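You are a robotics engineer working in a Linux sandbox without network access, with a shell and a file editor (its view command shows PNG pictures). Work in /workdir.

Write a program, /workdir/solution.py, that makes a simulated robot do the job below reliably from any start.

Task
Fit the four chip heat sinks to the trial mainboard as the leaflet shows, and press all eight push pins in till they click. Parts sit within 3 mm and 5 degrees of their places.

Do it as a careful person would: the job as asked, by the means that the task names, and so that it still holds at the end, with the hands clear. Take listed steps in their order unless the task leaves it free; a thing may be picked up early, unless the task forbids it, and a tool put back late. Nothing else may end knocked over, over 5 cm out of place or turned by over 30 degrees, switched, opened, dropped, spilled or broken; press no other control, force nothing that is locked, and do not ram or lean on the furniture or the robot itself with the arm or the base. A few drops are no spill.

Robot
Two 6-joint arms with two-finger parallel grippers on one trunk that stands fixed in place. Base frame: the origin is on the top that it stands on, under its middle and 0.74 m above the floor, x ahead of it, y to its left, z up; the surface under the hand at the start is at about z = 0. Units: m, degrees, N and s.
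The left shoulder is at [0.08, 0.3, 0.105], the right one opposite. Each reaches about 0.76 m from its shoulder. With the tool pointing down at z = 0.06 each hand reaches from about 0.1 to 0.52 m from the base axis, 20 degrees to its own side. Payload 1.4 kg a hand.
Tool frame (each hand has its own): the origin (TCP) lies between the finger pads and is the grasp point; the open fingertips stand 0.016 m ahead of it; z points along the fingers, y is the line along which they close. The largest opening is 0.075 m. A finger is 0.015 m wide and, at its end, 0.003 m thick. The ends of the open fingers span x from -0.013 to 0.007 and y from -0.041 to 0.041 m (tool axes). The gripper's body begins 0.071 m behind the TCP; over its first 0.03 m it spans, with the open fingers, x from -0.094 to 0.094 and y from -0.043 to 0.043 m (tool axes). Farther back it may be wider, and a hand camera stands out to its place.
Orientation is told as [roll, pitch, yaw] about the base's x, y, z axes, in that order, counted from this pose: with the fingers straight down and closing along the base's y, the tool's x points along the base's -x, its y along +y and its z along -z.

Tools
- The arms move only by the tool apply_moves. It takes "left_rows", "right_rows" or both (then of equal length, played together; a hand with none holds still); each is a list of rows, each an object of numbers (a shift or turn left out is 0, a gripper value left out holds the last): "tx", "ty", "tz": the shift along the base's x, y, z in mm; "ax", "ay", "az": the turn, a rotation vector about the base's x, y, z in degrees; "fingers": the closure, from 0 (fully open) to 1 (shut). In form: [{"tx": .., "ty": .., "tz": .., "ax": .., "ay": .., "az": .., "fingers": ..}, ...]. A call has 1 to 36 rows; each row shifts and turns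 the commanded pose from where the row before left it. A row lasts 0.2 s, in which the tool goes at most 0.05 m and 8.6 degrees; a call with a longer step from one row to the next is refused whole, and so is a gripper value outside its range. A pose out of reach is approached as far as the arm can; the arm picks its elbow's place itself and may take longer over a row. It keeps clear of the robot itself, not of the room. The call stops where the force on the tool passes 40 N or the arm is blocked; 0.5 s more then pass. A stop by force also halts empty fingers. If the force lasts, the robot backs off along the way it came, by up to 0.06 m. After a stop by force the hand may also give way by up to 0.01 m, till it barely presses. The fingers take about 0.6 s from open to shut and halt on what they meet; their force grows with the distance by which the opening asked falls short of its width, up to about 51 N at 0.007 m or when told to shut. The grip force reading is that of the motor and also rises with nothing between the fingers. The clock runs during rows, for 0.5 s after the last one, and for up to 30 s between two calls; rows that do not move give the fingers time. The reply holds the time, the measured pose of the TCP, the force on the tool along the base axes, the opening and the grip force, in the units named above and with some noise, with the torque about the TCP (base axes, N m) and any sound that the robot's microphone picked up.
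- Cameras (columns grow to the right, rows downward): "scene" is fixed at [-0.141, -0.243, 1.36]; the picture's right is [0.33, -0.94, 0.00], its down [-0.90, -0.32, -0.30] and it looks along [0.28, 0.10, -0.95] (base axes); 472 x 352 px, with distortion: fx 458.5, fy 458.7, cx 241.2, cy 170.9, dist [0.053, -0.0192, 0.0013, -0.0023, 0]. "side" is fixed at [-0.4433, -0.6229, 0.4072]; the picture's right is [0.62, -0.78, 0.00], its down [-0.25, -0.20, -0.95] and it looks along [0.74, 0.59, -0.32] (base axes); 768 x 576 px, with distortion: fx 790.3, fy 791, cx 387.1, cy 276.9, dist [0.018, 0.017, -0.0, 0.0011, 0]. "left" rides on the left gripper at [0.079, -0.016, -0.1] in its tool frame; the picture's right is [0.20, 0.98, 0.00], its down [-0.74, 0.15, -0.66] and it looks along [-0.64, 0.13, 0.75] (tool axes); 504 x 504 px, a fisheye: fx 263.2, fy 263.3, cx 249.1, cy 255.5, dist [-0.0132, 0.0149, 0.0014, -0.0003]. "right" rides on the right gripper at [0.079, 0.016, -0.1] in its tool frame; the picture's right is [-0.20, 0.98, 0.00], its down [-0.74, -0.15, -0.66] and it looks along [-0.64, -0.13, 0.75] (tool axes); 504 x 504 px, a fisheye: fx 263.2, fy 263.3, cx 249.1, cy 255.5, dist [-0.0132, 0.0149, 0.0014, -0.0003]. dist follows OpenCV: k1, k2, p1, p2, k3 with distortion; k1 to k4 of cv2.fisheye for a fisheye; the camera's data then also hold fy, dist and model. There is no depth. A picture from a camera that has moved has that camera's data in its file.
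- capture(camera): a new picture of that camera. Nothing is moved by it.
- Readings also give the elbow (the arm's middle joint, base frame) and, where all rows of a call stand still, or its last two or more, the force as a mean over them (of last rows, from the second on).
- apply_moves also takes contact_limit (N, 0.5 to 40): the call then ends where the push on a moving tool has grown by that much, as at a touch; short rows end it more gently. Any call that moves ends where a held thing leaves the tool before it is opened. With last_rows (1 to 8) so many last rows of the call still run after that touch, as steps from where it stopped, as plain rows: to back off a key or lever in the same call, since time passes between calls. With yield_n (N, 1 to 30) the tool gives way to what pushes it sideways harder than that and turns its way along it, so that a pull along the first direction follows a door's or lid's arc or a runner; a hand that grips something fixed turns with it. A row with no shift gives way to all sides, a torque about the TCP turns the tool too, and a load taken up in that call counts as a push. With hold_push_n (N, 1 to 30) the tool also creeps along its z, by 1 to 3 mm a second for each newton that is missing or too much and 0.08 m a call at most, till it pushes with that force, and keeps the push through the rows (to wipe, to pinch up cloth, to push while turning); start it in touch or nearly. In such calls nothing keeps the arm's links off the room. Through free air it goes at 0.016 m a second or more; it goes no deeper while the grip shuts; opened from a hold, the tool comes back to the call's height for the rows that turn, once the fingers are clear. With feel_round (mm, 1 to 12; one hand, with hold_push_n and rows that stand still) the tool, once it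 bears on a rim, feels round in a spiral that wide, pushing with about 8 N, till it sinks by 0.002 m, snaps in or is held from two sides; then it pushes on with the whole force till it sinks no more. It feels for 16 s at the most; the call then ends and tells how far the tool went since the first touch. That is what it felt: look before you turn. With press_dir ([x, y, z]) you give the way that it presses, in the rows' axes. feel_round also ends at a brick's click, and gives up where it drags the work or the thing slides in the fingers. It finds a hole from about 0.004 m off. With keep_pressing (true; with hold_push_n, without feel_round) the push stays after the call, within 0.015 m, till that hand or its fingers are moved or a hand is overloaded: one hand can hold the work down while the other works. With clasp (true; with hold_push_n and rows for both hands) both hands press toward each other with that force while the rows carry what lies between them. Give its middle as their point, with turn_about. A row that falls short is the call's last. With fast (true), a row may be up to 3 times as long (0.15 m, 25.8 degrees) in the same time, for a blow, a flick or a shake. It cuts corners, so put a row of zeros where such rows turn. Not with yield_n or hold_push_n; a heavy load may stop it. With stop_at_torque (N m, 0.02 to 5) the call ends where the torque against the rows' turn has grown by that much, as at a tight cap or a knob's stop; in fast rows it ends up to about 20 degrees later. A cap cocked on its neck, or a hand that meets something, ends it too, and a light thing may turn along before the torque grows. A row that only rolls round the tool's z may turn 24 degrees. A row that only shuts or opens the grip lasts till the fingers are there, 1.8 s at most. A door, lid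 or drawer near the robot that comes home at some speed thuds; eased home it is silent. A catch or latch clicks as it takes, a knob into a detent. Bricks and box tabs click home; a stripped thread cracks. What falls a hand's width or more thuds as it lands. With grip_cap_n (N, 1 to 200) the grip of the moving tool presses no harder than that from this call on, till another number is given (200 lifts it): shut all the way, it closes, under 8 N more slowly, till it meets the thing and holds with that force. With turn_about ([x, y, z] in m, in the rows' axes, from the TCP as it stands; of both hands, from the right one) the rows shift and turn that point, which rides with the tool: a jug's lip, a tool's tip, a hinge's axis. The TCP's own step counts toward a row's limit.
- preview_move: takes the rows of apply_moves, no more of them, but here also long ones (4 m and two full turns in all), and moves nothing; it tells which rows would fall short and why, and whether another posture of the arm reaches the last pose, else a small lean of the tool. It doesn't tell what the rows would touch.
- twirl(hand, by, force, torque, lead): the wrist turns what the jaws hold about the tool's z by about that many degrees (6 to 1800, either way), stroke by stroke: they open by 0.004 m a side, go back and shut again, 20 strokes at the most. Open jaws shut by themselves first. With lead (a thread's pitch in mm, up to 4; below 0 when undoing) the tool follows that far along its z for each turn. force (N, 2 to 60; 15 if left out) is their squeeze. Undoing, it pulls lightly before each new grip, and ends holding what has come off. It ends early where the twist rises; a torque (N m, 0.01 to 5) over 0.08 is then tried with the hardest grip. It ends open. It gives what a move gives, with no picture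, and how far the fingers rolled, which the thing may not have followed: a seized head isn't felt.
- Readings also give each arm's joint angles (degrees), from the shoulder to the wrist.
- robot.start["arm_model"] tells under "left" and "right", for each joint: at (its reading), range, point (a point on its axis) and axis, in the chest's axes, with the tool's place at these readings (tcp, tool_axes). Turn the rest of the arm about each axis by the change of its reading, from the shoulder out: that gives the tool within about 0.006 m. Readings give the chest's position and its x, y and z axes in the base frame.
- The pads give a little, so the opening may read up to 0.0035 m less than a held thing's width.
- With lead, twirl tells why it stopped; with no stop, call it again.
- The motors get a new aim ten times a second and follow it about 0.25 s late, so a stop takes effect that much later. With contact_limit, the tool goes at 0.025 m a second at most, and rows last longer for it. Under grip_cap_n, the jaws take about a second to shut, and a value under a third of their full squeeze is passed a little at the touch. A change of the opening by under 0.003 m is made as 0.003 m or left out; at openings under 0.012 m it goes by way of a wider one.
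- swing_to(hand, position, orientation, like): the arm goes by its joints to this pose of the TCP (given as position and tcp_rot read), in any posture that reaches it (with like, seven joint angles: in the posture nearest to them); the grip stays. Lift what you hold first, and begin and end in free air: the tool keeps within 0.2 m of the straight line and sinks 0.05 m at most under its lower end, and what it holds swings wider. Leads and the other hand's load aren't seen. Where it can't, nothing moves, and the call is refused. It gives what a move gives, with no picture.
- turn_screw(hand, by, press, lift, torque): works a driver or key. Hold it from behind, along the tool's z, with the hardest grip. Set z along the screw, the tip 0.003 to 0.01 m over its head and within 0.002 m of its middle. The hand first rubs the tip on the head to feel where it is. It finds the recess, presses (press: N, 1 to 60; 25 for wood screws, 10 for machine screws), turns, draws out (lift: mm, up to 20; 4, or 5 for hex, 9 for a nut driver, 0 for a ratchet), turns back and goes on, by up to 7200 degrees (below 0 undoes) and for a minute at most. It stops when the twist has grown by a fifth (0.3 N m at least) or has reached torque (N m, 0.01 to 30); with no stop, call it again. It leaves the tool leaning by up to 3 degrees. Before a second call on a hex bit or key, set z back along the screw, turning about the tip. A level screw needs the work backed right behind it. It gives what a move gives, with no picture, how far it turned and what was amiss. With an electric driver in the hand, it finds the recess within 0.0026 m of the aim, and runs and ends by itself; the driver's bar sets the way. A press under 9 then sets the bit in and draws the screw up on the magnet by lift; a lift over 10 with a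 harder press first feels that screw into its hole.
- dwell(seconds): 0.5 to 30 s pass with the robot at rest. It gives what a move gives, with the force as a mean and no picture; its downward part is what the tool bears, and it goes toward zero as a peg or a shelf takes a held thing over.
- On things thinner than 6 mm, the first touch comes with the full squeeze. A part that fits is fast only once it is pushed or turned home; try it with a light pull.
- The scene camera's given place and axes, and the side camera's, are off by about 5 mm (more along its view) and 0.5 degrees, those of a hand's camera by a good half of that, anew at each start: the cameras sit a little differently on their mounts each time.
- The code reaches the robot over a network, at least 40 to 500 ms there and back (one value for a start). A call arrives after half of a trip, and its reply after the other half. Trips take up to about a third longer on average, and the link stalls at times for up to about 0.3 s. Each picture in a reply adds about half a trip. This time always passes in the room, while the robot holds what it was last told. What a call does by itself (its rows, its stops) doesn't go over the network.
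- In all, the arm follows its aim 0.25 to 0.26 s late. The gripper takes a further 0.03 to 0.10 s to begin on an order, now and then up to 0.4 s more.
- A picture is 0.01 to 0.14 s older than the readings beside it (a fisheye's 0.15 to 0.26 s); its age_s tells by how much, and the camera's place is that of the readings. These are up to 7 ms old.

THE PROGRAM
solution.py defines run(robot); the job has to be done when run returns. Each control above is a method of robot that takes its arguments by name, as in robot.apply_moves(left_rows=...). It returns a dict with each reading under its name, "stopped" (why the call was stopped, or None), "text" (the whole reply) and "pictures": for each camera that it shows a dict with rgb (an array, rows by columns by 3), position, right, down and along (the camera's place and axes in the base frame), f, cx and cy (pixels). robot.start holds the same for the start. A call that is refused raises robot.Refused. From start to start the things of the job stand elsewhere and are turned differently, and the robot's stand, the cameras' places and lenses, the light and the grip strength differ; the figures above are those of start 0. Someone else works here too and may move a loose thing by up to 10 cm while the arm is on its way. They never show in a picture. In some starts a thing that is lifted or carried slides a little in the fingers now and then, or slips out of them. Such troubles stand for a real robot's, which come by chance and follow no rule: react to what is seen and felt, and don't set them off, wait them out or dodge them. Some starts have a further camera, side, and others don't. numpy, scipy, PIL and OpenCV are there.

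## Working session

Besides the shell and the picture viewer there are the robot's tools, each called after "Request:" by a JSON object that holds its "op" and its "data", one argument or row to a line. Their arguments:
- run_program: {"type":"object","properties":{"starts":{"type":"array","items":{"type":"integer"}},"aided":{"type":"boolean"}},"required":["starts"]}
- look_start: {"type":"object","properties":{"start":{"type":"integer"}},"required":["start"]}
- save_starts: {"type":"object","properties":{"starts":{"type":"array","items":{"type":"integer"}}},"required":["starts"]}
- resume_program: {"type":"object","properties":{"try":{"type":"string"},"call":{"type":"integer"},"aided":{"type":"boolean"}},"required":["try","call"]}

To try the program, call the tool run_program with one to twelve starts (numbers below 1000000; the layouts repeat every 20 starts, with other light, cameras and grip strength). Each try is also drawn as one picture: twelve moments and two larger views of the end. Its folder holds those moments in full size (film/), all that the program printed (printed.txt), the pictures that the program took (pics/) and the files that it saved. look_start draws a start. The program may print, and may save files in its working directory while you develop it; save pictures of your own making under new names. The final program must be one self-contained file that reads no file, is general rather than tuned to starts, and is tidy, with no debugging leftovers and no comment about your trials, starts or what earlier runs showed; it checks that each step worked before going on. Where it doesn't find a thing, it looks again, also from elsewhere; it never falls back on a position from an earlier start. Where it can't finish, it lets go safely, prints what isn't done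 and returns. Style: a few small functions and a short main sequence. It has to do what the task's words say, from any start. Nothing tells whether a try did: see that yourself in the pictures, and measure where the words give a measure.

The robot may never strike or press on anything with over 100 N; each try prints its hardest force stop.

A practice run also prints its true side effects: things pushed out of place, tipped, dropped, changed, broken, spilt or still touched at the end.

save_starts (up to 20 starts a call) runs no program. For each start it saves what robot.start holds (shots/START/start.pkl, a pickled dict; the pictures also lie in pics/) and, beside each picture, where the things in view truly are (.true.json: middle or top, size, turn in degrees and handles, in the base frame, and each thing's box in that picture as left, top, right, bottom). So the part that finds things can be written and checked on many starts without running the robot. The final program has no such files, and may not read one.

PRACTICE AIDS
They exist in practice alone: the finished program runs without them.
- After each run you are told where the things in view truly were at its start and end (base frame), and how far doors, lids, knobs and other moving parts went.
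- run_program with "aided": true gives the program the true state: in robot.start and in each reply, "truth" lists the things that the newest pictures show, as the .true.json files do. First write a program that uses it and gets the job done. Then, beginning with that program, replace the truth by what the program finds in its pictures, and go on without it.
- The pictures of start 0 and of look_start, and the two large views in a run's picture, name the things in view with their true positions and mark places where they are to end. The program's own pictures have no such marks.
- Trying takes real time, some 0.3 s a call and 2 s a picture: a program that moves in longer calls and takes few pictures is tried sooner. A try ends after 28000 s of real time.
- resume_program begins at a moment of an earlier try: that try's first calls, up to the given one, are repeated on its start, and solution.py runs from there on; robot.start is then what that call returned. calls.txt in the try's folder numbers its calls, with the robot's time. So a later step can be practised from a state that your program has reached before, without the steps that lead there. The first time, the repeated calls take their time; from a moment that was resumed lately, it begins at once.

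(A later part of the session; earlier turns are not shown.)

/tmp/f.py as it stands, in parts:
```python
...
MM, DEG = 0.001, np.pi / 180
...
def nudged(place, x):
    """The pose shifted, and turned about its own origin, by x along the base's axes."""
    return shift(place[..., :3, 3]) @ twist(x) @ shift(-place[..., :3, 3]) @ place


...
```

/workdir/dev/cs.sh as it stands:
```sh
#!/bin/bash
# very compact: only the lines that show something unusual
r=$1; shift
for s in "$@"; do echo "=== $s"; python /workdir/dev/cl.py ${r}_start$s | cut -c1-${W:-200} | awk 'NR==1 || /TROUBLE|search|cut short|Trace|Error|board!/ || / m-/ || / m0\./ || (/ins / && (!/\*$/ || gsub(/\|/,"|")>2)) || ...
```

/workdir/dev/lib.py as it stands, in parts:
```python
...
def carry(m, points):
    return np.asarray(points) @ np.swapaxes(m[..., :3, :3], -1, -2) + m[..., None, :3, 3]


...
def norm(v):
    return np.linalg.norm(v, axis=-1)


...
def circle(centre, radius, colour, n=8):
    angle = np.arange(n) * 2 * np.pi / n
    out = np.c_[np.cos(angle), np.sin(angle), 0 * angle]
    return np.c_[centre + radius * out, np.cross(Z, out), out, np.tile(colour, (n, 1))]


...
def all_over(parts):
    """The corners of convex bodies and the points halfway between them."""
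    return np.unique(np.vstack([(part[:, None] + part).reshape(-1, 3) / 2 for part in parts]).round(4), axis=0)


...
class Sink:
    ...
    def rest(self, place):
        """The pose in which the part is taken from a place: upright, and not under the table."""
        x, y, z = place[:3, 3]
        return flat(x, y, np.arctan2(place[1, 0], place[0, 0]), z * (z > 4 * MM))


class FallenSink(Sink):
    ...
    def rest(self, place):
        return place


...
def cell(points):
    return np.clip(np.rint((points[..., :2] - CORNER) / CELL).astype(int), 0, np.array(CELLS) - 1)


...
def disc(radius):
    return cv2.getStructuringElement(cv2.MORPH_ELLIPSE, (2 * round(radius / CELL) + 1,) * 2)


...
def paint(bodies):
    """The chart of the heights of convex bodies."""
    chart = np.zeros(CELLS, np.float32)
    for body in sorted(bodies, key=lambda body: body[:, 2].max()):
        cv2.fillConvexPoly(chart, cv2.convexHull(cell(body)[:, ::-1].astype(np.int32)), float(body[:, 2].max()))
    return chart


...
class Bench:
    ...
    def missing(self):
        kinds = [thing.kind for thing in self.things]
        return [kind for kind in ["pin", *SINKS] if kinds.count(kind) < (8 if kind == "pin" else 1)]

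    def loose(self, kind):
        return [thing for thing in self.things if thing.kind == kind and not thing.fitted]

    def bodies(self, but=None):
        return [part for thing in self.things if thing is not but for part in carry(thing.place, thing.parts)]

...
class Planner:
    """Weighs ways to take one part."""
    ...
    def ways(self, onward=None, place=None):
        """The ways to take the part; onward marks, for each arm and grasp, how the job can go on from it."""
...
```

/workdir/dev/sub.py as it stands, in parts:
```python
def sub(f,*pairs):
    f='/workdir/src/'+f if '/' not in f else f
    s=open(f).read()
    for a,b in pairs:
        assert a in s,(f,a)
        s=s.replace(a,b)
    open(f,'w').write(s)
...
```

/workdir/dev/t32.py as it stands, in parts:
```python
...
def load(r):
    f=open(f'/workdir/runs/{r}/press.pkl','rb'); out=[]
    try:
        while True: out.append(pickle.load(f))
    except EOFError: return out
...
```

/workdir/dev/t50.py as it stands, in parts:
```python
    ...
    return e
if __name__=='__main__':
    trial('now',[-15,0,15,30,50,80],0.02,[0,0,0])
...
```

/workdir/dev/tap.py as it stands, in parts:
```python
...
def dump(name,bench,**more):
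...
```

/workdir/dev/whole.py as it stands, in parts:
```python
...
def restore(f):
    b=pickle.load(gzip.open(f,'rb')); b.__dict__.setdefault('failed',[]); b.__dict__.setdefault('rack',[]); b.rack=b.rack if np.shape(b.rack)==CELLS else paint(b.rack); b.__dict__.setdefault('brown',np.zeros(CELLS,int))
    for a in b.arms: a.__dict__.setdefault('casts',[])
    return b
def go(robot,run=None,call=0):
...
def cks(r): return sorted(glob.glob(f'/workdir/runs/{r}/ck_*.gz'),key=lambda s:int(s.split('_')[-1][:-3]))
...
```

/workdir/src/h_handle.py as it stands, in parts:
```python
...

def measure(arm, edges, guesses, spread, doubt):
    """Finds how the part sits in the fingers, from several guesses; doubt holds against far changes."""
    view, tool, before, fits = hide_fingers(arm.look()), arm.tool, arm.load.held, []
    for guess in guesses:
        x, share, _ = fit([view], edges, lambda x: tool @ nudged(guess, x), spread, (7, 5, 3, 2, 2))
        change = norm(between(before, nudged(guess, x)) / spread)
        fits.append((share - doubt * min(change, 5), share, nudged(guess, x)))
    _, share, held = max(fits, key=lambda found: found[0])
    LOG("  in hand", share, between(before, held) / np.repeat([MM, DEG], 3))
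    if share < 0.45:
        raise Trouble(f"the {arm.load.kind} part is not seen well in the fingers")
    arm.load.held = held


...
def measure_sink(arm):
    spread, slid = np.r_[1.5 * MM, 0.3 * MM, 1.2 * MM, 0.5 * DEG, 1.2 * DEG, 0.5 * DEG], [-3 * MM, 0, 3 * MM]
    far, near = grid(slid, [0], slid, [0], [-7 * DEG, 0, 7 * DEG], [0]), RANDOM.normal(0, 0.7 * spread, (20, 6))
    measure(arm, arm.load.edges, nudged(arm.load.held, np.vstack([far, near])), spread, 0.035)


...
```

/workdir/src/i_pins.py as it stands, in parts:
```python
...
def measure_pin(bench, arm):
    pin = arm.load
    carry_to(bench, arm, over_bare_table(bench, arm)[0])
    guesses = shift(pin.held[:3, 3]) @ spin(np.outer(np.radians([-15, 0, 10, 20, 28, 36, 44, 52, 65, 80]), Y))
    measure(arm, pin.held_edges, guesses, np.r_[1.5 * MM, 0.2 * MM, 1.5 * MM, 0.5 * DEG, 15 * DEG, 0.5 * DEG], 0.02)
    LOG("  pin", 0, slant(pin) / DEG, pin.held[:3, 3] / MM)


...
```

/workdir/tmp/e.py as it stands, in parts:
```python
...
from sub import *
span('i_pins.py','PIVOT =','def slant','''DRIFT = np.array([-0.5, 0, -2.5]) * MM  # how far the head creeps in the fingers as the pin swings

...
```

```bash
cd /workdir; python - <<'EOF'
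import sys; sys.path.insert(0,'dev')
from sub import *
sub('h_handle.py',('def measure(arm, edges, guesses, spread, doubt):','def measure(arm, edges, guesses, spread, reaches, doubt):'),
('nudged(guess, x), spread, (7, 5, 3, 2, 2))','nudged(guess, x), spread, reaches)'),
('RANDOM.normal(0, 0.7 * spread, (20, 6))','RANDOM.normal(0, spread, (30, 6))'),
('np.vstack([far, near])), spread, 0.035)','np.vstack([far, near])), spread, (4, 3, 2, 2), 0.035)'))
sub('i_pins.py',('''    measure(arm, pin.held_edges, guesses, np.r_[1.5 * MM, 0.2 * MM, 1.5 * MM, 0.5 * DEG, 15 * DEG, 0.5 * DEG], 0.02)''',
'''    spread = np.r_[1.5 * MM, 0.2 * MM, 1.5 * MM, 0.5 * DEG, 15 * DEG, 0.5 * DEG]
    measure(arm, pin.held_edges, guesses, spread, (7, 5, 3, 2, 2), 0.02)'''))
EOF
./build.sh; python dev/final.py /tmp/f.py; python dev/unused.py /tmp/f.py; grep -n '.\{121,\}' /tmp/f.py; rm /tmp/ih?.pkl
cat > dev/sol_log.py <<'EOF'
import sys; sys.path.insert(0,'/workdir/dev')
import whole
def run(robot): whole.go(robot)
EOF
cat solution.py
```

```text
1828 lines
unused def run
board_edges unused {'place', 'view'}
finger_edges unused {'place'}
import sys; sys.path.insert(0,'/workdir/dev')
import whole
def run(robot): whole.go(robot)
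```

Request:
{"op": "run_program", "data": {
  "starts": [112,113,114,115,116,117],
  "aided": true
}}

```text
start 112: the program ran to its end; ended at 1561 s after 763 calls; force stops 0; side effects: none; picture: runs/083_start112/film.png
truly, at the start (base frame, m): chip heat sink middle [0.369, -0.029, 0.013], turned -32.0 degrees; chip heat sink middle [0.498, 0.097, 0.009], turned -177.0 degrees; chip heat sink middle [0.171, -0.182, 0.012], turned 166.0 degrees; chip heat sink middle [0.176, -0.041, 0.008], turned 152.0 degrees; push pin middle [0.251, -0.421, 0.004], turned -74.0 degrees; push pin middle [0.216, -0.373, 0.004], turned 137.0 degrees; push pin middle [0.419, -0.392, 0.007], turned -119.0 degrees; push pin middle [0.494, -0.383, 0.004], turned -58.0 degrees; push pin middle [0.264, -0.477, 0.004], turned 27.0 degrees; push pin middle [0.291, -0.625, 0.004], turned 92.0 degrees; push pin middle [0.503, -0.236, 0.004], turned -5.0 degrees; push pin middle [0.31, -0.418, 0.004], turned 10.0 degrees; carton middle [0.48, 0.275, 0.045], turned 0.0 degrees; trial mainboard leaflet middle [0.624, -0.24, 0.133], turned -90.0 degrees; carton middle [0.48, 0.505, 0.045], turned 0.0 degrees; slide-on fan middle [0.468, 0.72, 0.042], turned -90.0 degrees
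truly, at the end (base frame, m): chip heat sink middle [0.4, -0.192, 0.026], turned 90.0 degrees; chip heat sink middle [0.402, -0.31, 0.022], turned -90.0 degrees; chip heat sink middle [0.318, -0.186, 0.025], turned -89.0 degrees; chip heat sink middle [0.32, -0.304, 0.021], turned 90.0 degrees; push pin middle [0.398, -0.343, 0.021], turned -83.0 degrees; push pin middle [0.32, -0.217, 0.021], turned 51.0 degrees; push pin middle [0.409, -0.23, 0.021], turned -105.0 degrees; push pin middle [0.32, -0.346, 0.021], turned -96.0 degrees; push pin middle [0.391, -0.154, 0.021], turned -173.0 degrees; push pin middle [0.316, -0.155, 0.021], turned -164.0 degrees; push pin middle [0.406, -0.277, 0.021], turned 105.0 degrees; push pin middle [0.32, -0.262, 0.021], turned 112.0 degrees; fin pack middle [0.285, 0.725, 0.01], turned -90.0 degrees; fin pack middle [0.373, 0.725, 0.01], turned -90.0 degrees; fin pack middle [0.285, 0.845, 0.01], turned -90.0 degrees; carton middle [0.48, 0.505, 0.045], turned 0.0 degrees
0 troubles; All four sinks are seated and all eight pins have clicked.

start 113: the program ran to its end; ended at 1666 s after 930 calls; force stops 0; side effects: none; picture: runs/083_start113/film.png
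truly, at the start (base frame, m): chip heat sink middle [0.417, 0.309, 0.013], turned 179.0 degrees; chip heat sink middle [0.45, 0.132, 0.009], turned -140.0 degrees; chip heat sink middle [0.206, 0.178, 0.012], turned -155.0 degrees; chip heat sink middle [0.326, 0.128, 0.008], turned -135.0 degrees; push pin middle [0.119, -0.132, 0.004], turned 17.0 degrees; push pin middle [0.467, -0.402, 0.004], turned 94.0 degrees; push pin middle [0.227, -0.263, 0.004], turned -107.0 degrees; push pin middle [0.247, -0.207, 0.004], turned -75.0 degrees; push pin middle [0.139, -0.052, 0.004], turned -86.0 degrees; push pin middle [0.406, -0.257, 0.004], turned 159.0 degrees; push pin middle [0.257, -0.122, 0.01], turned -125.0 degrees; push pin middle [0.39, -0.182, 0.011], turned -20.0 degrees; carton middle [0.48, 0.475, 0.045], turned 0.0 degrees; carton middle [0.48, -0.555, 0.045], turned 0.0 degrees; trial mainboard leaflet middle [0.611, -0.042, 0.133], turned -90.0 degrees; carton middle [0.48, 0.705, 0.045], turned 0.0 degrees
truly, at the end (base frame, m): chip heat sink middle [0.4, 0.008, 0.026], turned 89.0 degrees; chip heat sink middle [0.402, -0.11, 0.022], turned -90.0 degrees; chip heat sink middle [0.318, 0.014, 0.025], turned 90.0 degrees; chip heat sink middle [0.32, -0.104, 0.021], turned 90.0 degrees; push pin middle [0.398, -0.143, 0.021], turned -46.0 degrees; push pin middle [0.32, -0.062, 0.021], turned 165.0 degrees; push pin middle [0.32, -0.146, 0.021], turned 74.0 degrees; push pin middle [0.32, -0.017, 0.021], turned -75.0 degrees; push pin middle [0.406, -0.077, 0.021], turned 59.0 degrees; push pin middle [0.409, -0.03, 0.021], turned -104.0 degrees; push pin middle [0.316, 0.045, 0.021], turned -173.0 degrees; push pin middle [0.391, 0.046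, 0.021], turned 113.0 degrees; carton middle [0.48, -0.555, 0.045], turned 0.0 degrees; carton middle [0.48, 0.475, 0.045], turned 0.0 degrees; carton middle [0.48, 0.705, 0.045], turned 0.0 degrees
1 troubles; All four sinks are seated and all eight pins have clicked.

start 114: the program ran to its end; ended at 1802 s after 880 calls; force stops 0; side effects: none; picture: runs/083_start114/film.png
truly, at the start (base frame, m): chip heat sink middle [0.384, 0.174, 0.013], turned 74.0 degrees; chip heat sink middle [0.17, 0.077, 0.009], turned -55.0 degrees; chip heat sink middle [0.402, 0.301, 0.012], turned -137.0 degrees; chip heat sink middle [0.23, 0.262, 0.008], turned 12.0 degrees; push pin middle [0.49, -0.299, 0.004], turned -69.0 degrees; push pin middle [0.226, -0.152, 0.004], turned 48.0 degrees; push pin middle [0.388, -0.192, 0.008], turned -78.0 degrees; push pin middle [0.41, -0.25, 0.004], turned 171.0 degrees; push pin middle [0.275, -0.318, 0.004], turned -109.0 degrees; push pin middle [0.428, -0.353, 0.004], turned -19.0 degrees; push pin middle [0.265, -0.224, 0.004], turned 50.0 degrees; push pin middle [0.257, -0.087, 0.01], turned 173.0 degrees; carton middle [0.48, 0.475, 0.045], turned 0.0 degrees; carton middle [0.48, -0.555, 0.045], turned 0.0 degrees; trial mainboard leaflet middle [0.599, -0.039, 0.133], turned -94.0 degrees; carton middle [0.48, 0.705, 0.045], turned 0.0 degrees
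truly, at the end (base frame, m): chip heat sink middle [0.4, 0.008, 0.026], turned 90.0 degrees; chip heat sink middle [0.402, -0.11, 0.022], turned -90.0 degrees; chip heat sink middle [0.318, 0.014, 0.025], turned -90.0 degrees; chip heat sink middle [0.32, -0.104, 0.021], turned -90.0 degrees; push pin middle [0.32, -0.146, 0.021], turned 165.0 degrees; push pin middle [0.406, -0.077, 0.021], turned 52.0 degrees; push pin middle [0.409, -0.03, 0.021], turned -157.0 degrees; push pin middle [0.316, 0.045, 0.021], turned 157.0 degrees; push pin middle [0.398, -0.143, 0.021], turned -83.0 degrees; push pin middle [0.32, -0.017, 0.021], turned -90.0 degrees; push pin middle [0.32, -0.062, 0.021], turned 73.0 degrees; push pin middle [0.391, 0.046, 0.021], turned 83.0 degrees; carton middle [0.48, -0.555, 0.045], turned 0.0 degrees; carton middle [0.48, 0.475, 0.045], turned 0.0 degrees; carton middle [0.48, 0.705, 0.045], turned 0.0 degrees; fin pack middle [0.285, 0.925, 0.01], turned -90.0 degrees
0 troubles; All four sinks are seated and all eight pins have clicked.

start 115: the program ran to its end; ended at 1886 s after 932 calls; force stops 0; side effects: none; picture: runs/083_start115/film.png
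truly, at the start (base frame, m): chip heat sink middle [0.495, 0.302, 0.013], turned -29.0 degrees; chip heat sink middle [0.185, 0.324, 0.009], turned 25.0 degrees; chip heat sink middle [0.207, 0.188, 0.012], turned -8.0 degrees; chip heat sink middle [0.343, 0.145, 0.008], turned -78.0 degrees; push pin middle [0.27, 0.041, 0.012], turned 106.0 degrees; push pin middle [0.421, -0.352, 0.004], turned -109.0 degrees; push pin middle [0.458, -0.248, 0.004], turned -46.0 degrees; push pin middle [0.331, -0.459, 0.004], turned 84.0 degrees; push pin middle [0.495, 0.028, 0.004], turned 39.0 degrees; push pin middle [0.474, -0.078, 0.004], turned 11.0 degrees; push pin middle [0.171, -0.167, 0.004], turned -114.0 degrees; push pin middle [0.266, -0.323, 0.004], turned -104.0 degrees; carton middle [0.48, 0.475, 0.045], turned 0.0 degrees; carton middle [0.48, -0.555, 0.045], turned 0.0 degrees; trial mainboard leaflet middle [0.624, -0.04, 0.133], turned -90.0 degrees; carton middle [0.48, 0.705, 0.045], turned 0.0 degrees
truly, at the end (base frame, m): chip heat sink middle [0.4, 0.008, 0.026], turned -90.0 degrees; chip heat sink middle [0.402, -0.11, 0.022], turned 90.0 degrees; chip heat sink middle [0.318, 0.014, 0.025], turned -90.0 degrees; chip heat sink middle [0.32, -0.104, 0.021], turned -90.0 degrees; push pin middle [0.391, 0.046, 0.021], turned 104.0 degrees; push pin middle [0.398, -0.143, 0.021], turned 83.0 degrees; push pin middle [0.406, -0.077, 0.021], turned 97.0 degrees; push pin middle [0.32, -0.146, 0.021], turned -31.0 degrees; push pin middle [0.32, -0.062, 0.021], turned 45.0 degrees; push pin middle [0.32, -0.017, 0.021], turned 128.0 degrees; push pin middle [0.316, 0.045, 0.021], turned 155.0 degrees; push pin middle [0.409, -0.03, 0.021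], turned -67.0 degrees; carton middle [0.48, -0.555, 0.045], turned 0.0 degrees; carton middle [0.48, 0.475, 0.045], turned 0.0 degrees
0 troubles; All four sinks are seated and all eight pins have clicked.

start 116: the program ran to its end; ended at 1295 s after 720 calls; force stops 0; side effects: none; picture: runs/083_start116/film.png
truly, at the start (base frame, m): chip heat sink middle [0.181, 0.208, 0.013], turned -127.0 degrees; chip heat sink middle [0.325, 0.382, 0.009], turned -138.0 degrees; chip heat sink middle [0.368, 0.54, 0.012], turned 171.0 degrees; chip heat sink middle [0.205, 0.426, 0.008], turned -3.0 degrees; push pin middle [0.197, -0.232, 0.004], turned 172.0 degrees; push pin middle [0.264, -0.193, 0.004], turned -123.0 degrees; push pin middle [0.213, -0.044, 0.004], turned 132.0 degrees; push pin middle [0.516, -0.082, 0.004], turned -37.0 degrees; push pin middle [0.228, 0.239, 0.004], turned 174.0 degrees; push pin middle [0.21, 0.011, 0.004], turned 102.0 degrees; push pin middle [0.442, -0.092, 0.004], turned 56.0 degrees; push pin middle [0.344, 0.005, 0.004], turned -103.0 degrees; carton middle [0.48, -0.355, 0.045], turned 0.0 degrees; trial mainboard leaflet middle [0.625, 0.176, 0.133], turned -91.0 degrees; carton middle [0.48, 0.675, 0.045], turned 0.0 degrees
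truly, at the end (base frame, m): chip heat sink middle [0.4, 0.208, 0.026], turned 90.0 degrees; chip heat sink middle [0.402, 0.09, 0.022], turned 90.0 degrees; chip heat sink middle [0.318, 0.214, 0.025], turned 90.0 degrees; chip heat sink middle [0.32, 0.096, 0.021], turned -90.0 degrees; push pin middle [0.398, 0.057, 0.021], turned -118.0 degrees; push pin middle [0.406, 0.123, 0.021], turned -112.0 degrees; push pin middle [0.409, 0.17, 0.021], turned -158.0 degrees; push pin middle [0.32, 0.138, 0.021], turned 112.0 degrees; push pin middle [0.316, 0.245, 0.021], turned -13.0 degrees; push pin middle [0.391, 0.246, 0.021], turned 44.0 degrees; push pin middle [0.32, 0.183, 0.021], turned -105.0 degrees; push pin middle [0.32, 0.054, 0.021], turned -37.0 degrees; carton middle [0.48, 0.675, 0.045], turned 0.0 degrees; carton middle [0.48, -0.355, 0.045], turned 0.0 degrees
1 troubles; All four sinks are seated and all eight pins have clicked.

start 117: the program ran to its end; ended at 1826 s after 885 calls; force stops 0; side effects: none; picture: runs/083_start117/film.png
truly, at the start (base frame, m): chip heat sink middle [0.124, 0.049, 0.013], turned 100.0 degrees; chip heat sink middle [0.4, 0.175, 0.009], turned 167.0 degrees; chip heat sink middle [0.194, 0.194, 0.012], turned -48.0 degrees; chip heat sink middle [0.341, 0.312, 0.008], turned 121.0 degrees; push pin middle [0.361, -0.176, 0.004], turned -171.0 degrees; push pin middle [0.448, -0.068, 0.004], turned -108.0 degrees; push pin middle [0.358, -0.307, 0.004], turned 123.0 degrees; push pin middle [0.313, -0.03, 0.015], turned 24.0 degrees; push pin middle [0.415, -0.176, 0.004], turned -7.0 degrees; push pin middle [0.051, -0.147, 0.004], turned -169.0 degrees; push pin middle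 [0.356, -0.027, 0.018], turned -137.0 degrees; push pin middle [0.175, -0.174, 0.004], turned -12.0 degrees; carton middle [0.43, -0.505, 0.045], turned 0.0 degrees; carton middle [0.43, 0.525, 0.045], turned 0.0 degrees; trial mainboard leaflet middle [0.578, 0.003, 0.133], turned -90.0 degrees
truly, at the end (base frame, m): chip heat sink middle [0.35, 0.058, 0.026], turned 90.0 degrees; chip heat sink middle [0.352, -0.06, 0.022], turned 90.0 degrees; chip heat sink middle [0.268, 0.064, 0.025], turned -89.0 degrees; chip heat sink middle [0.27, -0.054, 0.021], turned 90.0 degrees; push pin middle [0.359, 0.02, 0.021], turned -105.0 degrees; push pin middle [0.348, -0.093, 0.021], turned -151.0 degrees; push pin middle [0.402, -0.394, 0.004], turned 40.0 degrees; push pin middle [0.341, 0.096, 0.021], turned 36.0 degrees; push pin middle [0.356, -0.027, 0.021], turned 74.0 degrees; push pin middle [0.27, 0.033, 0.021], turned -120.0 degrees; push pin middle [0.266, 0.095, 0.021], turned -173.0 degrees; carton middle [0.43, 0.525, 0.045], turned 0.0 degrees; carton middle [0.43, -0.505, 0.045], turned 0.0 degrees; carton middle [0.43, 0.755, 0.045], turned 0.0 degrees; fin pack middle [0.235, 0.975, 0.01], turned -90.0 degrees
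9 troubles; Not fitted: 1 of the pins
```

```bash
cd /workdir; N=60 dev/cs.sh 083 112 113 114 115 116 117
```

```text
=== 112

  ins m2.6 @-40,33 |9.3 8.8/13N |9.0 8.8/14N |6.8 3.2 2.4/13N -2.1/14N*
  ins m3.7 @46,-27 |9.9 9.3/13N |10.2 |5.8 4.2 -1.2/12N*
picks: 15 sinks: 4 inserts: 8
=== 113

TROUBLE the right arm cannot go straight there
search ['pin'] [ 0.1 -0.14 0. ] Fpi:0.75
picks: 19 sinks: 4 inserts: 8
=== 114

search ['pin'] None
picks: 16 sinks: 4 inserts: 8
=== 115

search ['pin'] None
 pick gold l #150 m1.7 @181,326,1 s0.79/0.80 h39:3.5,20.9 seat m3.3 ih0.94(0.1,-0.6,0°) |L1.8 ih0.91(0.1,-0.1,0°) |L-2.8 ok0.73(0.3,-0.4,0.5,0°)
  ins m3.3 @-40,33 board!0.40 |8.0 4.0 -1.9/12N*
 pick pin r #557 m-0.9 @317,-458,6 s0.85/0.77 h30:0.7,12.2 SET m3.5 @205,-35
picks: 17 sinks: 4 inserts: 8
=== 116

TROUBLE the black part is no longer where it was
search ['black'] [0.18 0.2 0. ] Fbl:0.76
picks: 14 sinks: 4 inserts: 8
=== 117
 A4
search ['pin'] [ 0.1 -0.04 0.01] Fpi:0.85
 pick pin l #498 m0.3 @313,-40,16 s1.00/0.92 h30:1.1,13.3 SET m3.6 @310,210
TROUBLE the pin part is no longer where it was
search ['pin'] [ 0.36 -0.32 0. ] Fpi:0.84
cut short A6 s0.91/0.66 h8:-1.6,12.3 SET m3.3 @135,70 d-0.4,-0.5,1.9 d-0.4,-0.5,1.7 d-0.3,-0.2,1.6
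TROUBLE the pin part cannot be taken where it lies
search ['pin'] [ 0.41 -0.4 0.01] Fpi:0.88
TROUBLE the pin part cannot be taken where it lies
search ['pin'] [ 0.41 -0.4 0.01] Fpi:0.82
TROUBLE the pin part cannot be taken where it lies
search ['pin'] [ 0.41 -0.4 0.01] Fpi:0.88
TROUBLE the pin part cannot be taken where it lies
search ['pin'] [ 0.41 -0.4 0. ] Fpi:0.90
TROUBLE the pin part cannot be taken where it lies
search ['pin'] [ 0.41 -0.4 0. ] Fpi:0.92
TROUBLE the pin part cannot be taken where it lies
search ['pin'] [ 0.41 -0.4 0.01] Fpi:0.91
TROUBLE the pin part cannot be taken where it lies
search ['pin'] [ 0.41 -0.4 0.01] Fpi:0.88
TROUBLE the pin part cannot be taken where it lies
picks: 17 sinks: 4 inserts: 7
```

```bash
cd /workdir; grep -n -B12 -A40 'no longer' runs/083_start117/log.txt | cut -c1-150 | grep -v 'press\|lined' | head -70; ls runs/083_start117/ck_* | tail -22 | tr '\n' ' '; python - <<'EOF'
import cv2,numpy as np,glob
fs=sorted(glob.glob('runs/083_start117/pics/*_right.png'),key=lambda s:int(s.split('/')[-1].split('_')[0]))[-6:]
im=[cv2.imread(f) for f in fs]
cv2.imwrite('/tmp/m.png',np.vstack([np.hstack(im[:3]),np.hstack(im[3:])]))
EOF
```

```text
158-  board 0.761 [-1.17  0.14  0.39 -0.2  -0.01 -0.05]
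164-== fit_pin call 558 cpu 87
165-anchor True [-0.9   0.7   1.    0.19 -0.06  0.1 ]
166-pick pin right 396 2.634 [ 362.46 -318.07    3.9 ]
167-anchor True [-1.4  -0.1  -2.7   0.    0.36  0.04]
168-  spot 0.0 0.041 [ -8.34  -0.06   0.07   1.23   3.36 -15.91]
169-  spot 0.0 0.04 [-6.66  1.95 -0.04 -2.52 -1.07 -5.08]
170:TROUBLE the pin part is no longer where it was
171-== stand_back call 569 cpu 89
172-search ['pin'] [ 0.36 -0.32  0.  ]
173-anchor True [-1.5  -1.4  -1.2   0.31 -0.01 -0.27]
174-found pin 0.839 [ 408.88 -401.75    6.35] [-0.66  0.75  0.  ]
175-== clear_board call 581 cpu 92
176-== fit_sink black call 581 cpu 92
177-== fit_sink gold call 581 cpu 92
178-== fit_sink blue call 581 cpu 92
179-== fit_sink silver call 581 cpu 92
180-== fit_pin call 581 cpu 92
181-  barred 1.296
182-pick pin right 102 3.639 [ 408.54 -186.9     4.37]
183-  spot 1.0 0.924 [ 0.33  0.47  1.2  -2.9   0.69 -0.77]
184-  down [-0.36 -1.09 -0.6 ] [0.6, -0.5, 3.2]
185-  held 0.009 [-2.93 -0.   10.49]
186-set down 3.186 [135.   70.    5.2]
187-anchor True [-1.6   0.2  -1.1  -0.22  0.01  0.2 ]
188-  down [-0.43 -0.53  0.14] [-0.7, -0.6, 4.4]
189-pick pin left 354 3.186 [134.55  69.21   5.39]
190-  spot 1.0 0.506 [-0.57  0.2  -0.6  -9.45  6.21  0.11]
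191-  down [-0.71  0.25  0.15] [0.1, -0.8, 2.7]
192-  held 0.008 [-2.8   0.   11.28]
193-  swing 84.678 [-0.92 -3.88 -4.32]
194-anchor True [ 0.4   0.    2.   -0.1  -0.09 -0.06]
195-  in hand 0.767 [ 1.32  0.12  0.14 -0.03 -0.87  0.02]
196-  pin 0 32.126 [-2.37  0.12 11.06]
197-insert 3.7 [ 46. -27.] [ 42.88  22.23  93.03  42.21  66.46 -41.78]
198-anchor True [ 1.8   0.1   0.9  -0.21 -0.16  0.21]
199-  board 0.695 [ 0.13 -0.09  0.19 -0.02  0.03 -0.06]
204-== fit_pin call 655 cpu 99
205-  barred 1.385
206-  barred 2.199
207-pick pin left 442 1.912 [456.8  -67.69   4.05]
208-anchor True [-0.2   0.2  -2.8   0.18  0.19 -0.  ]
209-  spot 1.0 0.689 [-0.17 -0.15  0.61  5.78 -2.18  0.74]
210-  down [ 0.04 -1.43  0.85] [-0.6, -1.3, 2.4]
runs/083_start117/ck_191.gz runs/083_start117/ck_243.gz runs/083_start117/ck_267.gz runs/083_start117/ck_289.gz runs/083_start117/ck_330.gz runs/083_start117/ck_357.gz runs/083_start117/ck_404.gz runs/083_start117/ck_456.gz runs/083_start117/ck_510.gz runs/083_start117/ck_558.gz runs/083_start117/ck_569.gz runs/083_start117/ck_581.gz runs/083_start117/ck_655.gz runs/083_start117/ck_737.gz runs/083_start117/ck_826.gz runs/083_start117/ck_836.gz runs/083_start117/ck_842.gz runs/083_start117/ck_848.gz runs/083_start117/ck_858.gz runs/083_start117/ck_867.gz runs/083_start117/ck_876.gz runs/083_start117/ck_885.gz 
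```

View /tmp/m.png

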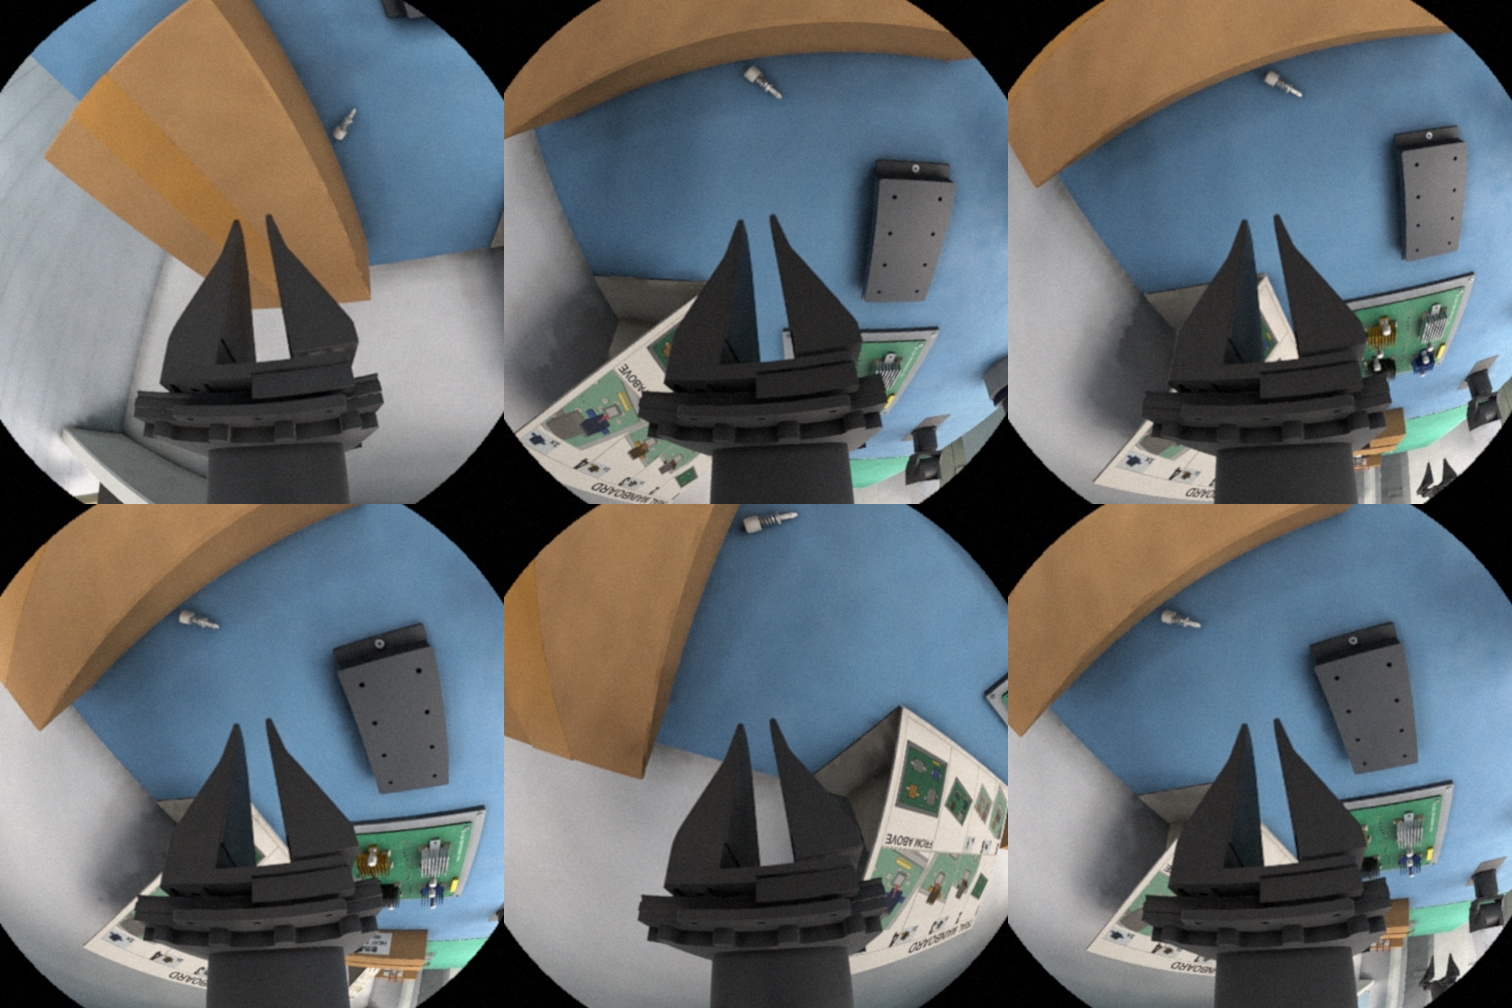

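```bash
cd /workdir; cat > dev/t70.py <<'EOF'
import sys; sys.path+=['/workdir/dev','/workdir']
from whole import *
b=restore('runs/083_start117/ck_885.gz'); b=restore('runs/083_start117/ck_737.gz')
for t in b.loose('pin'):
    ws=sorted(Planner(b,t).ways(),key=lambda w:-w.mark); print(t.place[:3,3]/MM,t.place[:3,2],[round(w.mark,1) for w in ws[:5]])
t=min(b.loose('pin'),key=lambda t:t.place[1,3]); c=cell(t.place[:3,3])
im=(np.clip(b.relief[c[0]-150:c[0]+150,c[1]-150:c[1]+150]/0.12,0,1)*255).astype(np.uint8); im=cv2.cvtColor(im,cv2.COLOR_GRAY2BGR)
im[paint(carry(t.place,t.parts))[c[0]-150:c[0]+150,c[1]-150:c[1]+150]>0]=(0,0,255)
cv2.imwrite('/tmp/m.png',cv2.resize(im[::-1,::-1],None,fx=2,fy=2,interpolation=0))
print(b.relief[c[0],c[1]-20:c[1]+10].round(3))
EOF
python dev/t70.py; sed -n '/^class Pin/,/def edges/p;/    def grasps(self):/,$p' src/c_shapes.py | tail -62; grep -l "by_ends\|wall" dev/t*.py
```

```text
[  49.81 -138.43    7.53] [-0.14 -0.98 -0.16] [np.float64(2.2), np.float64(1.8), np.float64(1.7), np.float64(1.7), np.float64(1.6)]
[ 408.88 -401.75    6.35] [-0.66  0.75  0.  ] []
[0.1 0.1 0.1 0.1 0.1 0.1 0.1 0.1 0.  0.  0.  0.  0.  0.  0.  0.  0.  0.  0.  0.  0.  0.  0.  0.  0.  0.  0.  0.  0.  0. ]
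        rows = [edge(MM * (a * Z + s * ra * side), MM * (b * Z + s * rb * side), s * side, white, n)
                for s in (1, -1) for a, ra, b, rb, n in outline]
        rim = circle(-HEAD * Z, 5 * MM, white, 24)
        rim = rim[rim[:, 6:9] @ unit(eye * [1, 1, 0]) * np.sign(eye[2]) > 0.4]
        rim[:, 6:9] -= Z
        return np.vstack(rows + [rim, edge(0.027 * Z - 0.3 * MM * side, 0.027 * Z + 0.3 * MM * side, Z, white, 2)])

    def held_edges(self, view, place):
        """In the fingers' shade the pin is not bright, but it is still less blue than the table."""
        pale, eye = [0.9, 0, -0.9], eye_of(view, place) - 16 * MM * Z
        rows = self.edges(view, place, pale)[[*range(5, 11), *range(16, 22), *range(-11, 0)]]
        rows[-2:, 2] = POINT - MM
        washer = circle(16 * MM * Z, 3.7 * MM, pale, 24)
        facing = washer[:, 6:9] @ unit(eye * [1, 1, 0]) * -np.sign(eye[2])
        washer[:, 6:9] += Z
        return np.vstack([rows] + 2 * [washer[(facing > 0.3) & (facing < 0.83)]])

    def marks(self):
        head = np.array([[1, 0, 0.5], [1, 0, -0.5], [-1, 0, 0.5], [-1, 0, -0.5], [0, 0, -1.1], [0, 0, 1.1]]) * MM
        shaft = grid([-1, 1], [0], [8, 12, 15.5, 19, 22, 25]) * MM
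        return [(2.5 * head, 7.5 * head), (shaft * [0, 0, 1], shaft * [5.5, 0, 1])]

    def guesses(self, spot):
        tried = grid(*[[-1.5 * MM, 1.5 * MM]] * 2, [4 * MM, 8 * MM], [0], [0], np.arange(0, 360, 7.5) * DEG)
        return (shift(spot) @ twist(tried)[:, None] @ spin(np.radians([[80], [97], [115]]) * X)).reshape(-1, 4, 4)

    def grasps(self):
        """Tool poses in the part's own frame, with the opening for each and a mark for its hold."""
        angle, roll, depth, gap = grid(np.radians([-115, -100, -85, -70, -55, 45, 55, 70, 85, 100, 115]),
                                       np.radians([-36, -24, -12, 0, 12, 24, 36]), [0, 1.2, 2.4], [15, 20]).T
        turns = spin(np.outer(roll + np.pi * (angle < 0), Z)) @ spin(np.outer(-angle, Y))
        marks = -np.abs(roll) - 0.7 * np.abs(np.abs(angle) - 80 * DEG) - 0.4 * depth - 0.6 * (gap < 18)
        across = turns @ shift(np.outer(depth, -MM * Z) - PINCH), gap * MM, marks
        return tuple(map(np.concatenate, zip(across, self.grasps_by_ends(), self.grasps_upright())))

    def grasps_by_ends(self):
        """The same for a pin with no room at its sides; it lies with its point lower than its head."""
        leans = np.radians([-30, -20, -10, -4, 0, 4, 10, 20, 30])
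        way, level, lean, aside, depth = grid([-1, 1], np.radians([0, 6]), leans, [-4, 0, 3, 9], [1.2, 2.4]).T
        turns = spin(np.outer(level, Y)) @ spin(np.outer(lean, Z)) @ spin(np.outer(way, 90 * DEG * X))
        turns = turns @ spin(-90 * DEG * Y)
        poses = shift((POINT - HEAD) / 2 * Z) @ turns @ shift(-np.c_[aside, 0 * way, depth] * MM - PINCH)
        return poses, 0 * way + HEAD + POINT + 8 * MM, -1.5 - np.abs(lean) - 0.1 * np.abs(aside) - 0.4 * depth

    def grasps_upright(self):
        """The same for a pin that stands in a hole."""
        heading = np.arange(0, 360, 15) * DEG
        return spin(np.outer(heading, Z)) @ spin(-SLANT * Y) @ shift(-PINCH), 0 * heading + 20 * MM, 0 * heading

    def lying(self):
        """The pose in which the held part is laid on the table, but for its place and heading."""
        x, y, z = self.held[2, :3]
        pitch = min(85 * DEG, np.arccos(z) + 35 * DEG)
        return shift(max(self.lies, 0.03 * np.cos(pitch)) * Z) @ spin((np.pi - pitch) * Y) @ spin(-np.arctan2(y, x) * Z)

    def rest(self, place):
        """The pose in which the part is taken from a place: with its x upward, and not under the table."""
        if head_up(place):
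            return place
        axis = place[:3, 2]
        side = unit(np.cross(axis, Z))
        return frame(np.maximum(place[:3, 3], [-1, -1, self.lies]), [np.cross(side, axis), side, axis])
```

View /tmp/m.png

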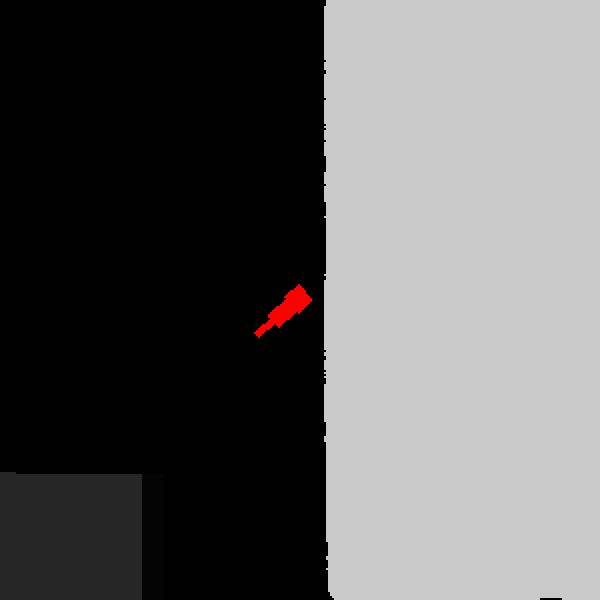

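```bash
cd /workdir; ls -d runs/0{7[0-9],8[0-3]}_*/ | while read d; do ls $d/ck_*.gz >/dev/null 2>&1 && echo -n "$(basename $d) "; done; echo; cat > dev/t71.py <<'EOF'
import sys; sys.path+=['/workdir/dev','/workdir']
from whole import *
import os
cv2.setNumThreads(1)
def benches():
    by={}
    for f in sorted(glob.glob('runs/0[78]*/log.txt')):
        r=f.split('/')[1]
        if len(cks(r))>8: by[int(r.split('start')[1])%20]=r
    for k in sorted(by):
        for c in cks(by[k]):
            b=restore(c)
            if not any(map(b.loose,SINKS)) and not b.missing(): yield by[k],c,b; break
if __name__=='__main__':
  rng=np.random.default_rng(int(sys.argv[1])); bad=[]; n=0
  for k,(r,c,b) in enumerate(benches()):
    if k%2!=int(sys.argv[1]): continue
    pins=b.loose('pin'); m=[]
    for t in pins:
        p=t.place; chart=cv2.dilate(np.maximum(b.relief,paint(b.bodies(t))).astype(np.float32),disc(0.003)); pl=Planner(b,t)
        for j in range(12):
            a=rng.uniform(0,6.283); t.place=t.rest(nudged(p,np.r_[rng.uniform(0.04,0.1)*np.array([np.cos(a),np.sin(a)]),-1,0,0,rng.normal(0,0.3)]))
            pts=carry(t.place,all_over(t.parts))
            if at(chart,pts).max()>0 or norm(pts[:,:2]).min()<POLE or pts[:,0].min()<-0.05: continue
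            best=max([w.mark for w in pl.ways()]+[-99]); m.append(best); n+=1
            if best<-1.5: bad.append((c,b.things.index(t),t.place,best))
        t.place=p
    print(r,len(m),(np.array(m)<POOR).sum(),(np.array(m)<-1.5).sum(),flush=True)
  pickle.dump((n,bad),open(f'/tmp/bad{sys.argv[1]}.pkl','wb'))
EOF
time (OMP_NUM_THREADS=1 python dev/t71.py 0 & OMP_NUM_THREADS=1 python dev/t71.py 1; wait)
```

```text
070_start66 070_start70 070_start71 070_start72 070_start86 070_start89 071_start66 072_start66 073_start66 074_start73 074_start74 074_start75 074_start76 075_start77 075_start78 075_start79 075_start80 076_start77 077_start74 078_start75 079_start81 079_start82 079_start83 079_start84 079_start85 079_start87 079_start88 079_start93 079_start94 079_start95 082_start106 082_start107 082_start108 082_start109 083_start112 083_start113 083_start114 083_start115 083_start116 083_start117 
075_start80 66 1 3
079_start84 58 4 4
082_start106 66 7 8
082_start107 59 3 3
082_start108 67 1 2
082_start109 62 1 2
070_start70 59 0 0
070_start71 67 0 1
083_start112 51 1 2
083_start113 61 3 3
083_start114 63 1 1
083_start115 55 0 0
083_start116 65 0 1
083_start117 56 3 4
075_start78 45 2 3
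075_start79 59 0 2
real	2m21.712s
user	4m35.873s
sys	0m1.268s
```

```bash
cd /workdir; cat > dev/t72.py <<'EOF'
import sys; sys.path+=['/workdir/dev','/workdir']
from whole import *
bad=sum((pickle.load(open(f'/tmp/bad{k}.pkl','rb'))[1] for k in (0,1)),[]); ims=[]; last=None
for c,i,p,m in bad:
    if c!=last: b=restore(c); last=c
    t=b.things[i]; old=t.place; t.place=p; x,y=cell(p[:3,3]); R=np.s_[x-70:x+70,y-70:y+70]
    h=np.maximum(b.relief,paint(b.bodies(t))); cv2.circle(h,cell(0*X)[::-1].tolist(),50,1.0,-1)
    im=cv2.cvtColor((np.clip(h[R]/0.15,0,1)**0.5*255).astype(np.uint8),cv2.COLOR_GRAY2BGR); im[paint(carry(p,t.parts))[R]>0]=(0,0,255); im=im[::-1,::-1].copy(); t.place=old
    im=cv2.copyMakeBorder(im,0,142-im.shape[0],0,142-im.shape[1],cv2.BORDER_CONSTANT,value=(255,0,0))
    cv2.putText(im,f'{len(ims)} {p[0,3]/MM:.0f},{p[1,3]/MM:.0f} {m:.0f}',(2,135),0,0.4,(0,255,255),1); ims.append(im)
while len(ims)%8: ims.append(0*ims[0])
cv2.imwrite('/tmp/m.png',np.vstack([np.hstack(ims[k:k+8]) for k in range(0,len(ims),8)]))
EOF
python dev/t72.py
```

```text
(no output)
```

View /tmp/m.png

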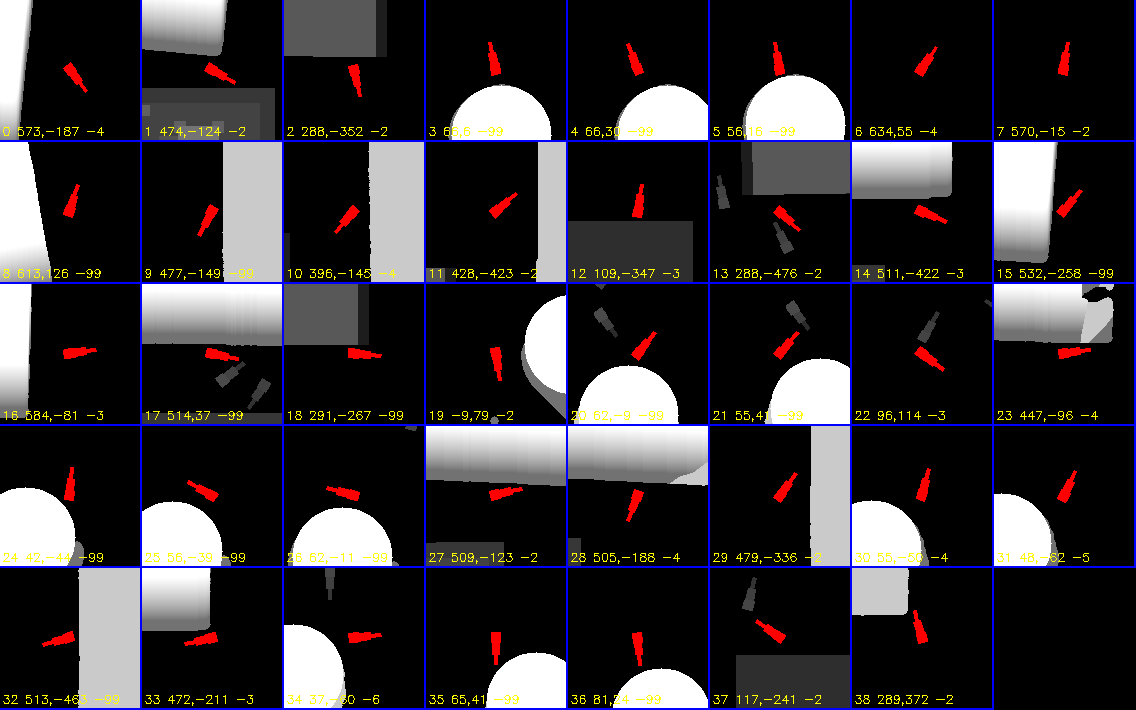

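```bash
cd /workdir; cat > dev/t73.py <<'EOF'
import sys; sys.path+=['/workdir/dev','/workdir']
from whole import *
cv2.setNumThreads(1)
def benches():
    by={}
    for f in sorted(glob.glob('runs/0[78]*/log.txt')):
        r=f.split('/')[1]
        if len(cks(r))>8 and int(cks(r)[0].split('_')[-1][:-3])<260: by[int(r.split('start')[1])%20]=r
    for k in sorted(by): yield by[k],cks(by[k])[0],restore(cks(by[k])[0])
rng=np.random.default_rng(int(sys.argv[1])); bad=[]; n=0
for k,(r,c,b) in enumerate(benches()):
    if k%2!=int(sys.argv[1]): continue
    m=[]
    for t in [t for t in b.things if t.kind!='pin' and not t.fitted]:
        p=t.place; chart=cv2.dilate(np.maximum(b.relief,paint(b.bodies(t))).astype(np.float32),disc(0.003)); pl=Planner(b,t)
        for j in range(30):
            a=rng.uniform(0,6.283); t.place=t.rest(nudged(p,np.r_[rng.uniform(0.04,0.1)*np.array([np.cos(a),np.sin(a)]),-1,0,0,rng.normal(0,0.3)]))
            pts=carry(t.place,all_over(t.parts))
            if at(chart,pts).max()>0 or norm(pts[:,:2]).min()<POLE or pts[:,0].min()<-0.05: continue
            best=max([w.mark for w in pl.ways()]+[-99]); m.append(best); n+=1
            if best<-1.5: bad.append((c,b.things.index(t),t.place,best))
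        t.place=p
    print(r,len(m),(np.array(m)<POOR).sum(),(np.array(m)<-1.5).sum(),flush=True)
pickle.dump((n,bad),open(f'/tmp/bads{sys.argv[1]}.pkl','wb'))
EOF
time (OMP_NUM_THREADS=1 python dev/t73.py 0 & OMP_NUM_THREADS=1 python dev/t73.py 1; wait); sed 's#/tmp/bad#/tmp/bads#; s/x-70:x+70,y-70:y+70/max(0,x-70):x+70,y-70:y+70/' dev/t72.py > dev/t74.py; python dev/t74.py
```

```text
079_start84 85 0 0
082_start107 51 0 0
075_start80 81 1 1
082_start109 77 0 0
082_start106 85 0 0
070_start71 77 2 2
082_start108 80 0 0
083_start113 72 1 1
070_start70 85 0 0
074_start75 92 0 0
083_start112 91 1 1
083_start117 81 0 0
083_start114 95 0 0
083_start116 76 0 0
075_start79 88 1 1
real	1m11.190s
user	2m0.759s
sys	0m0.422s
```

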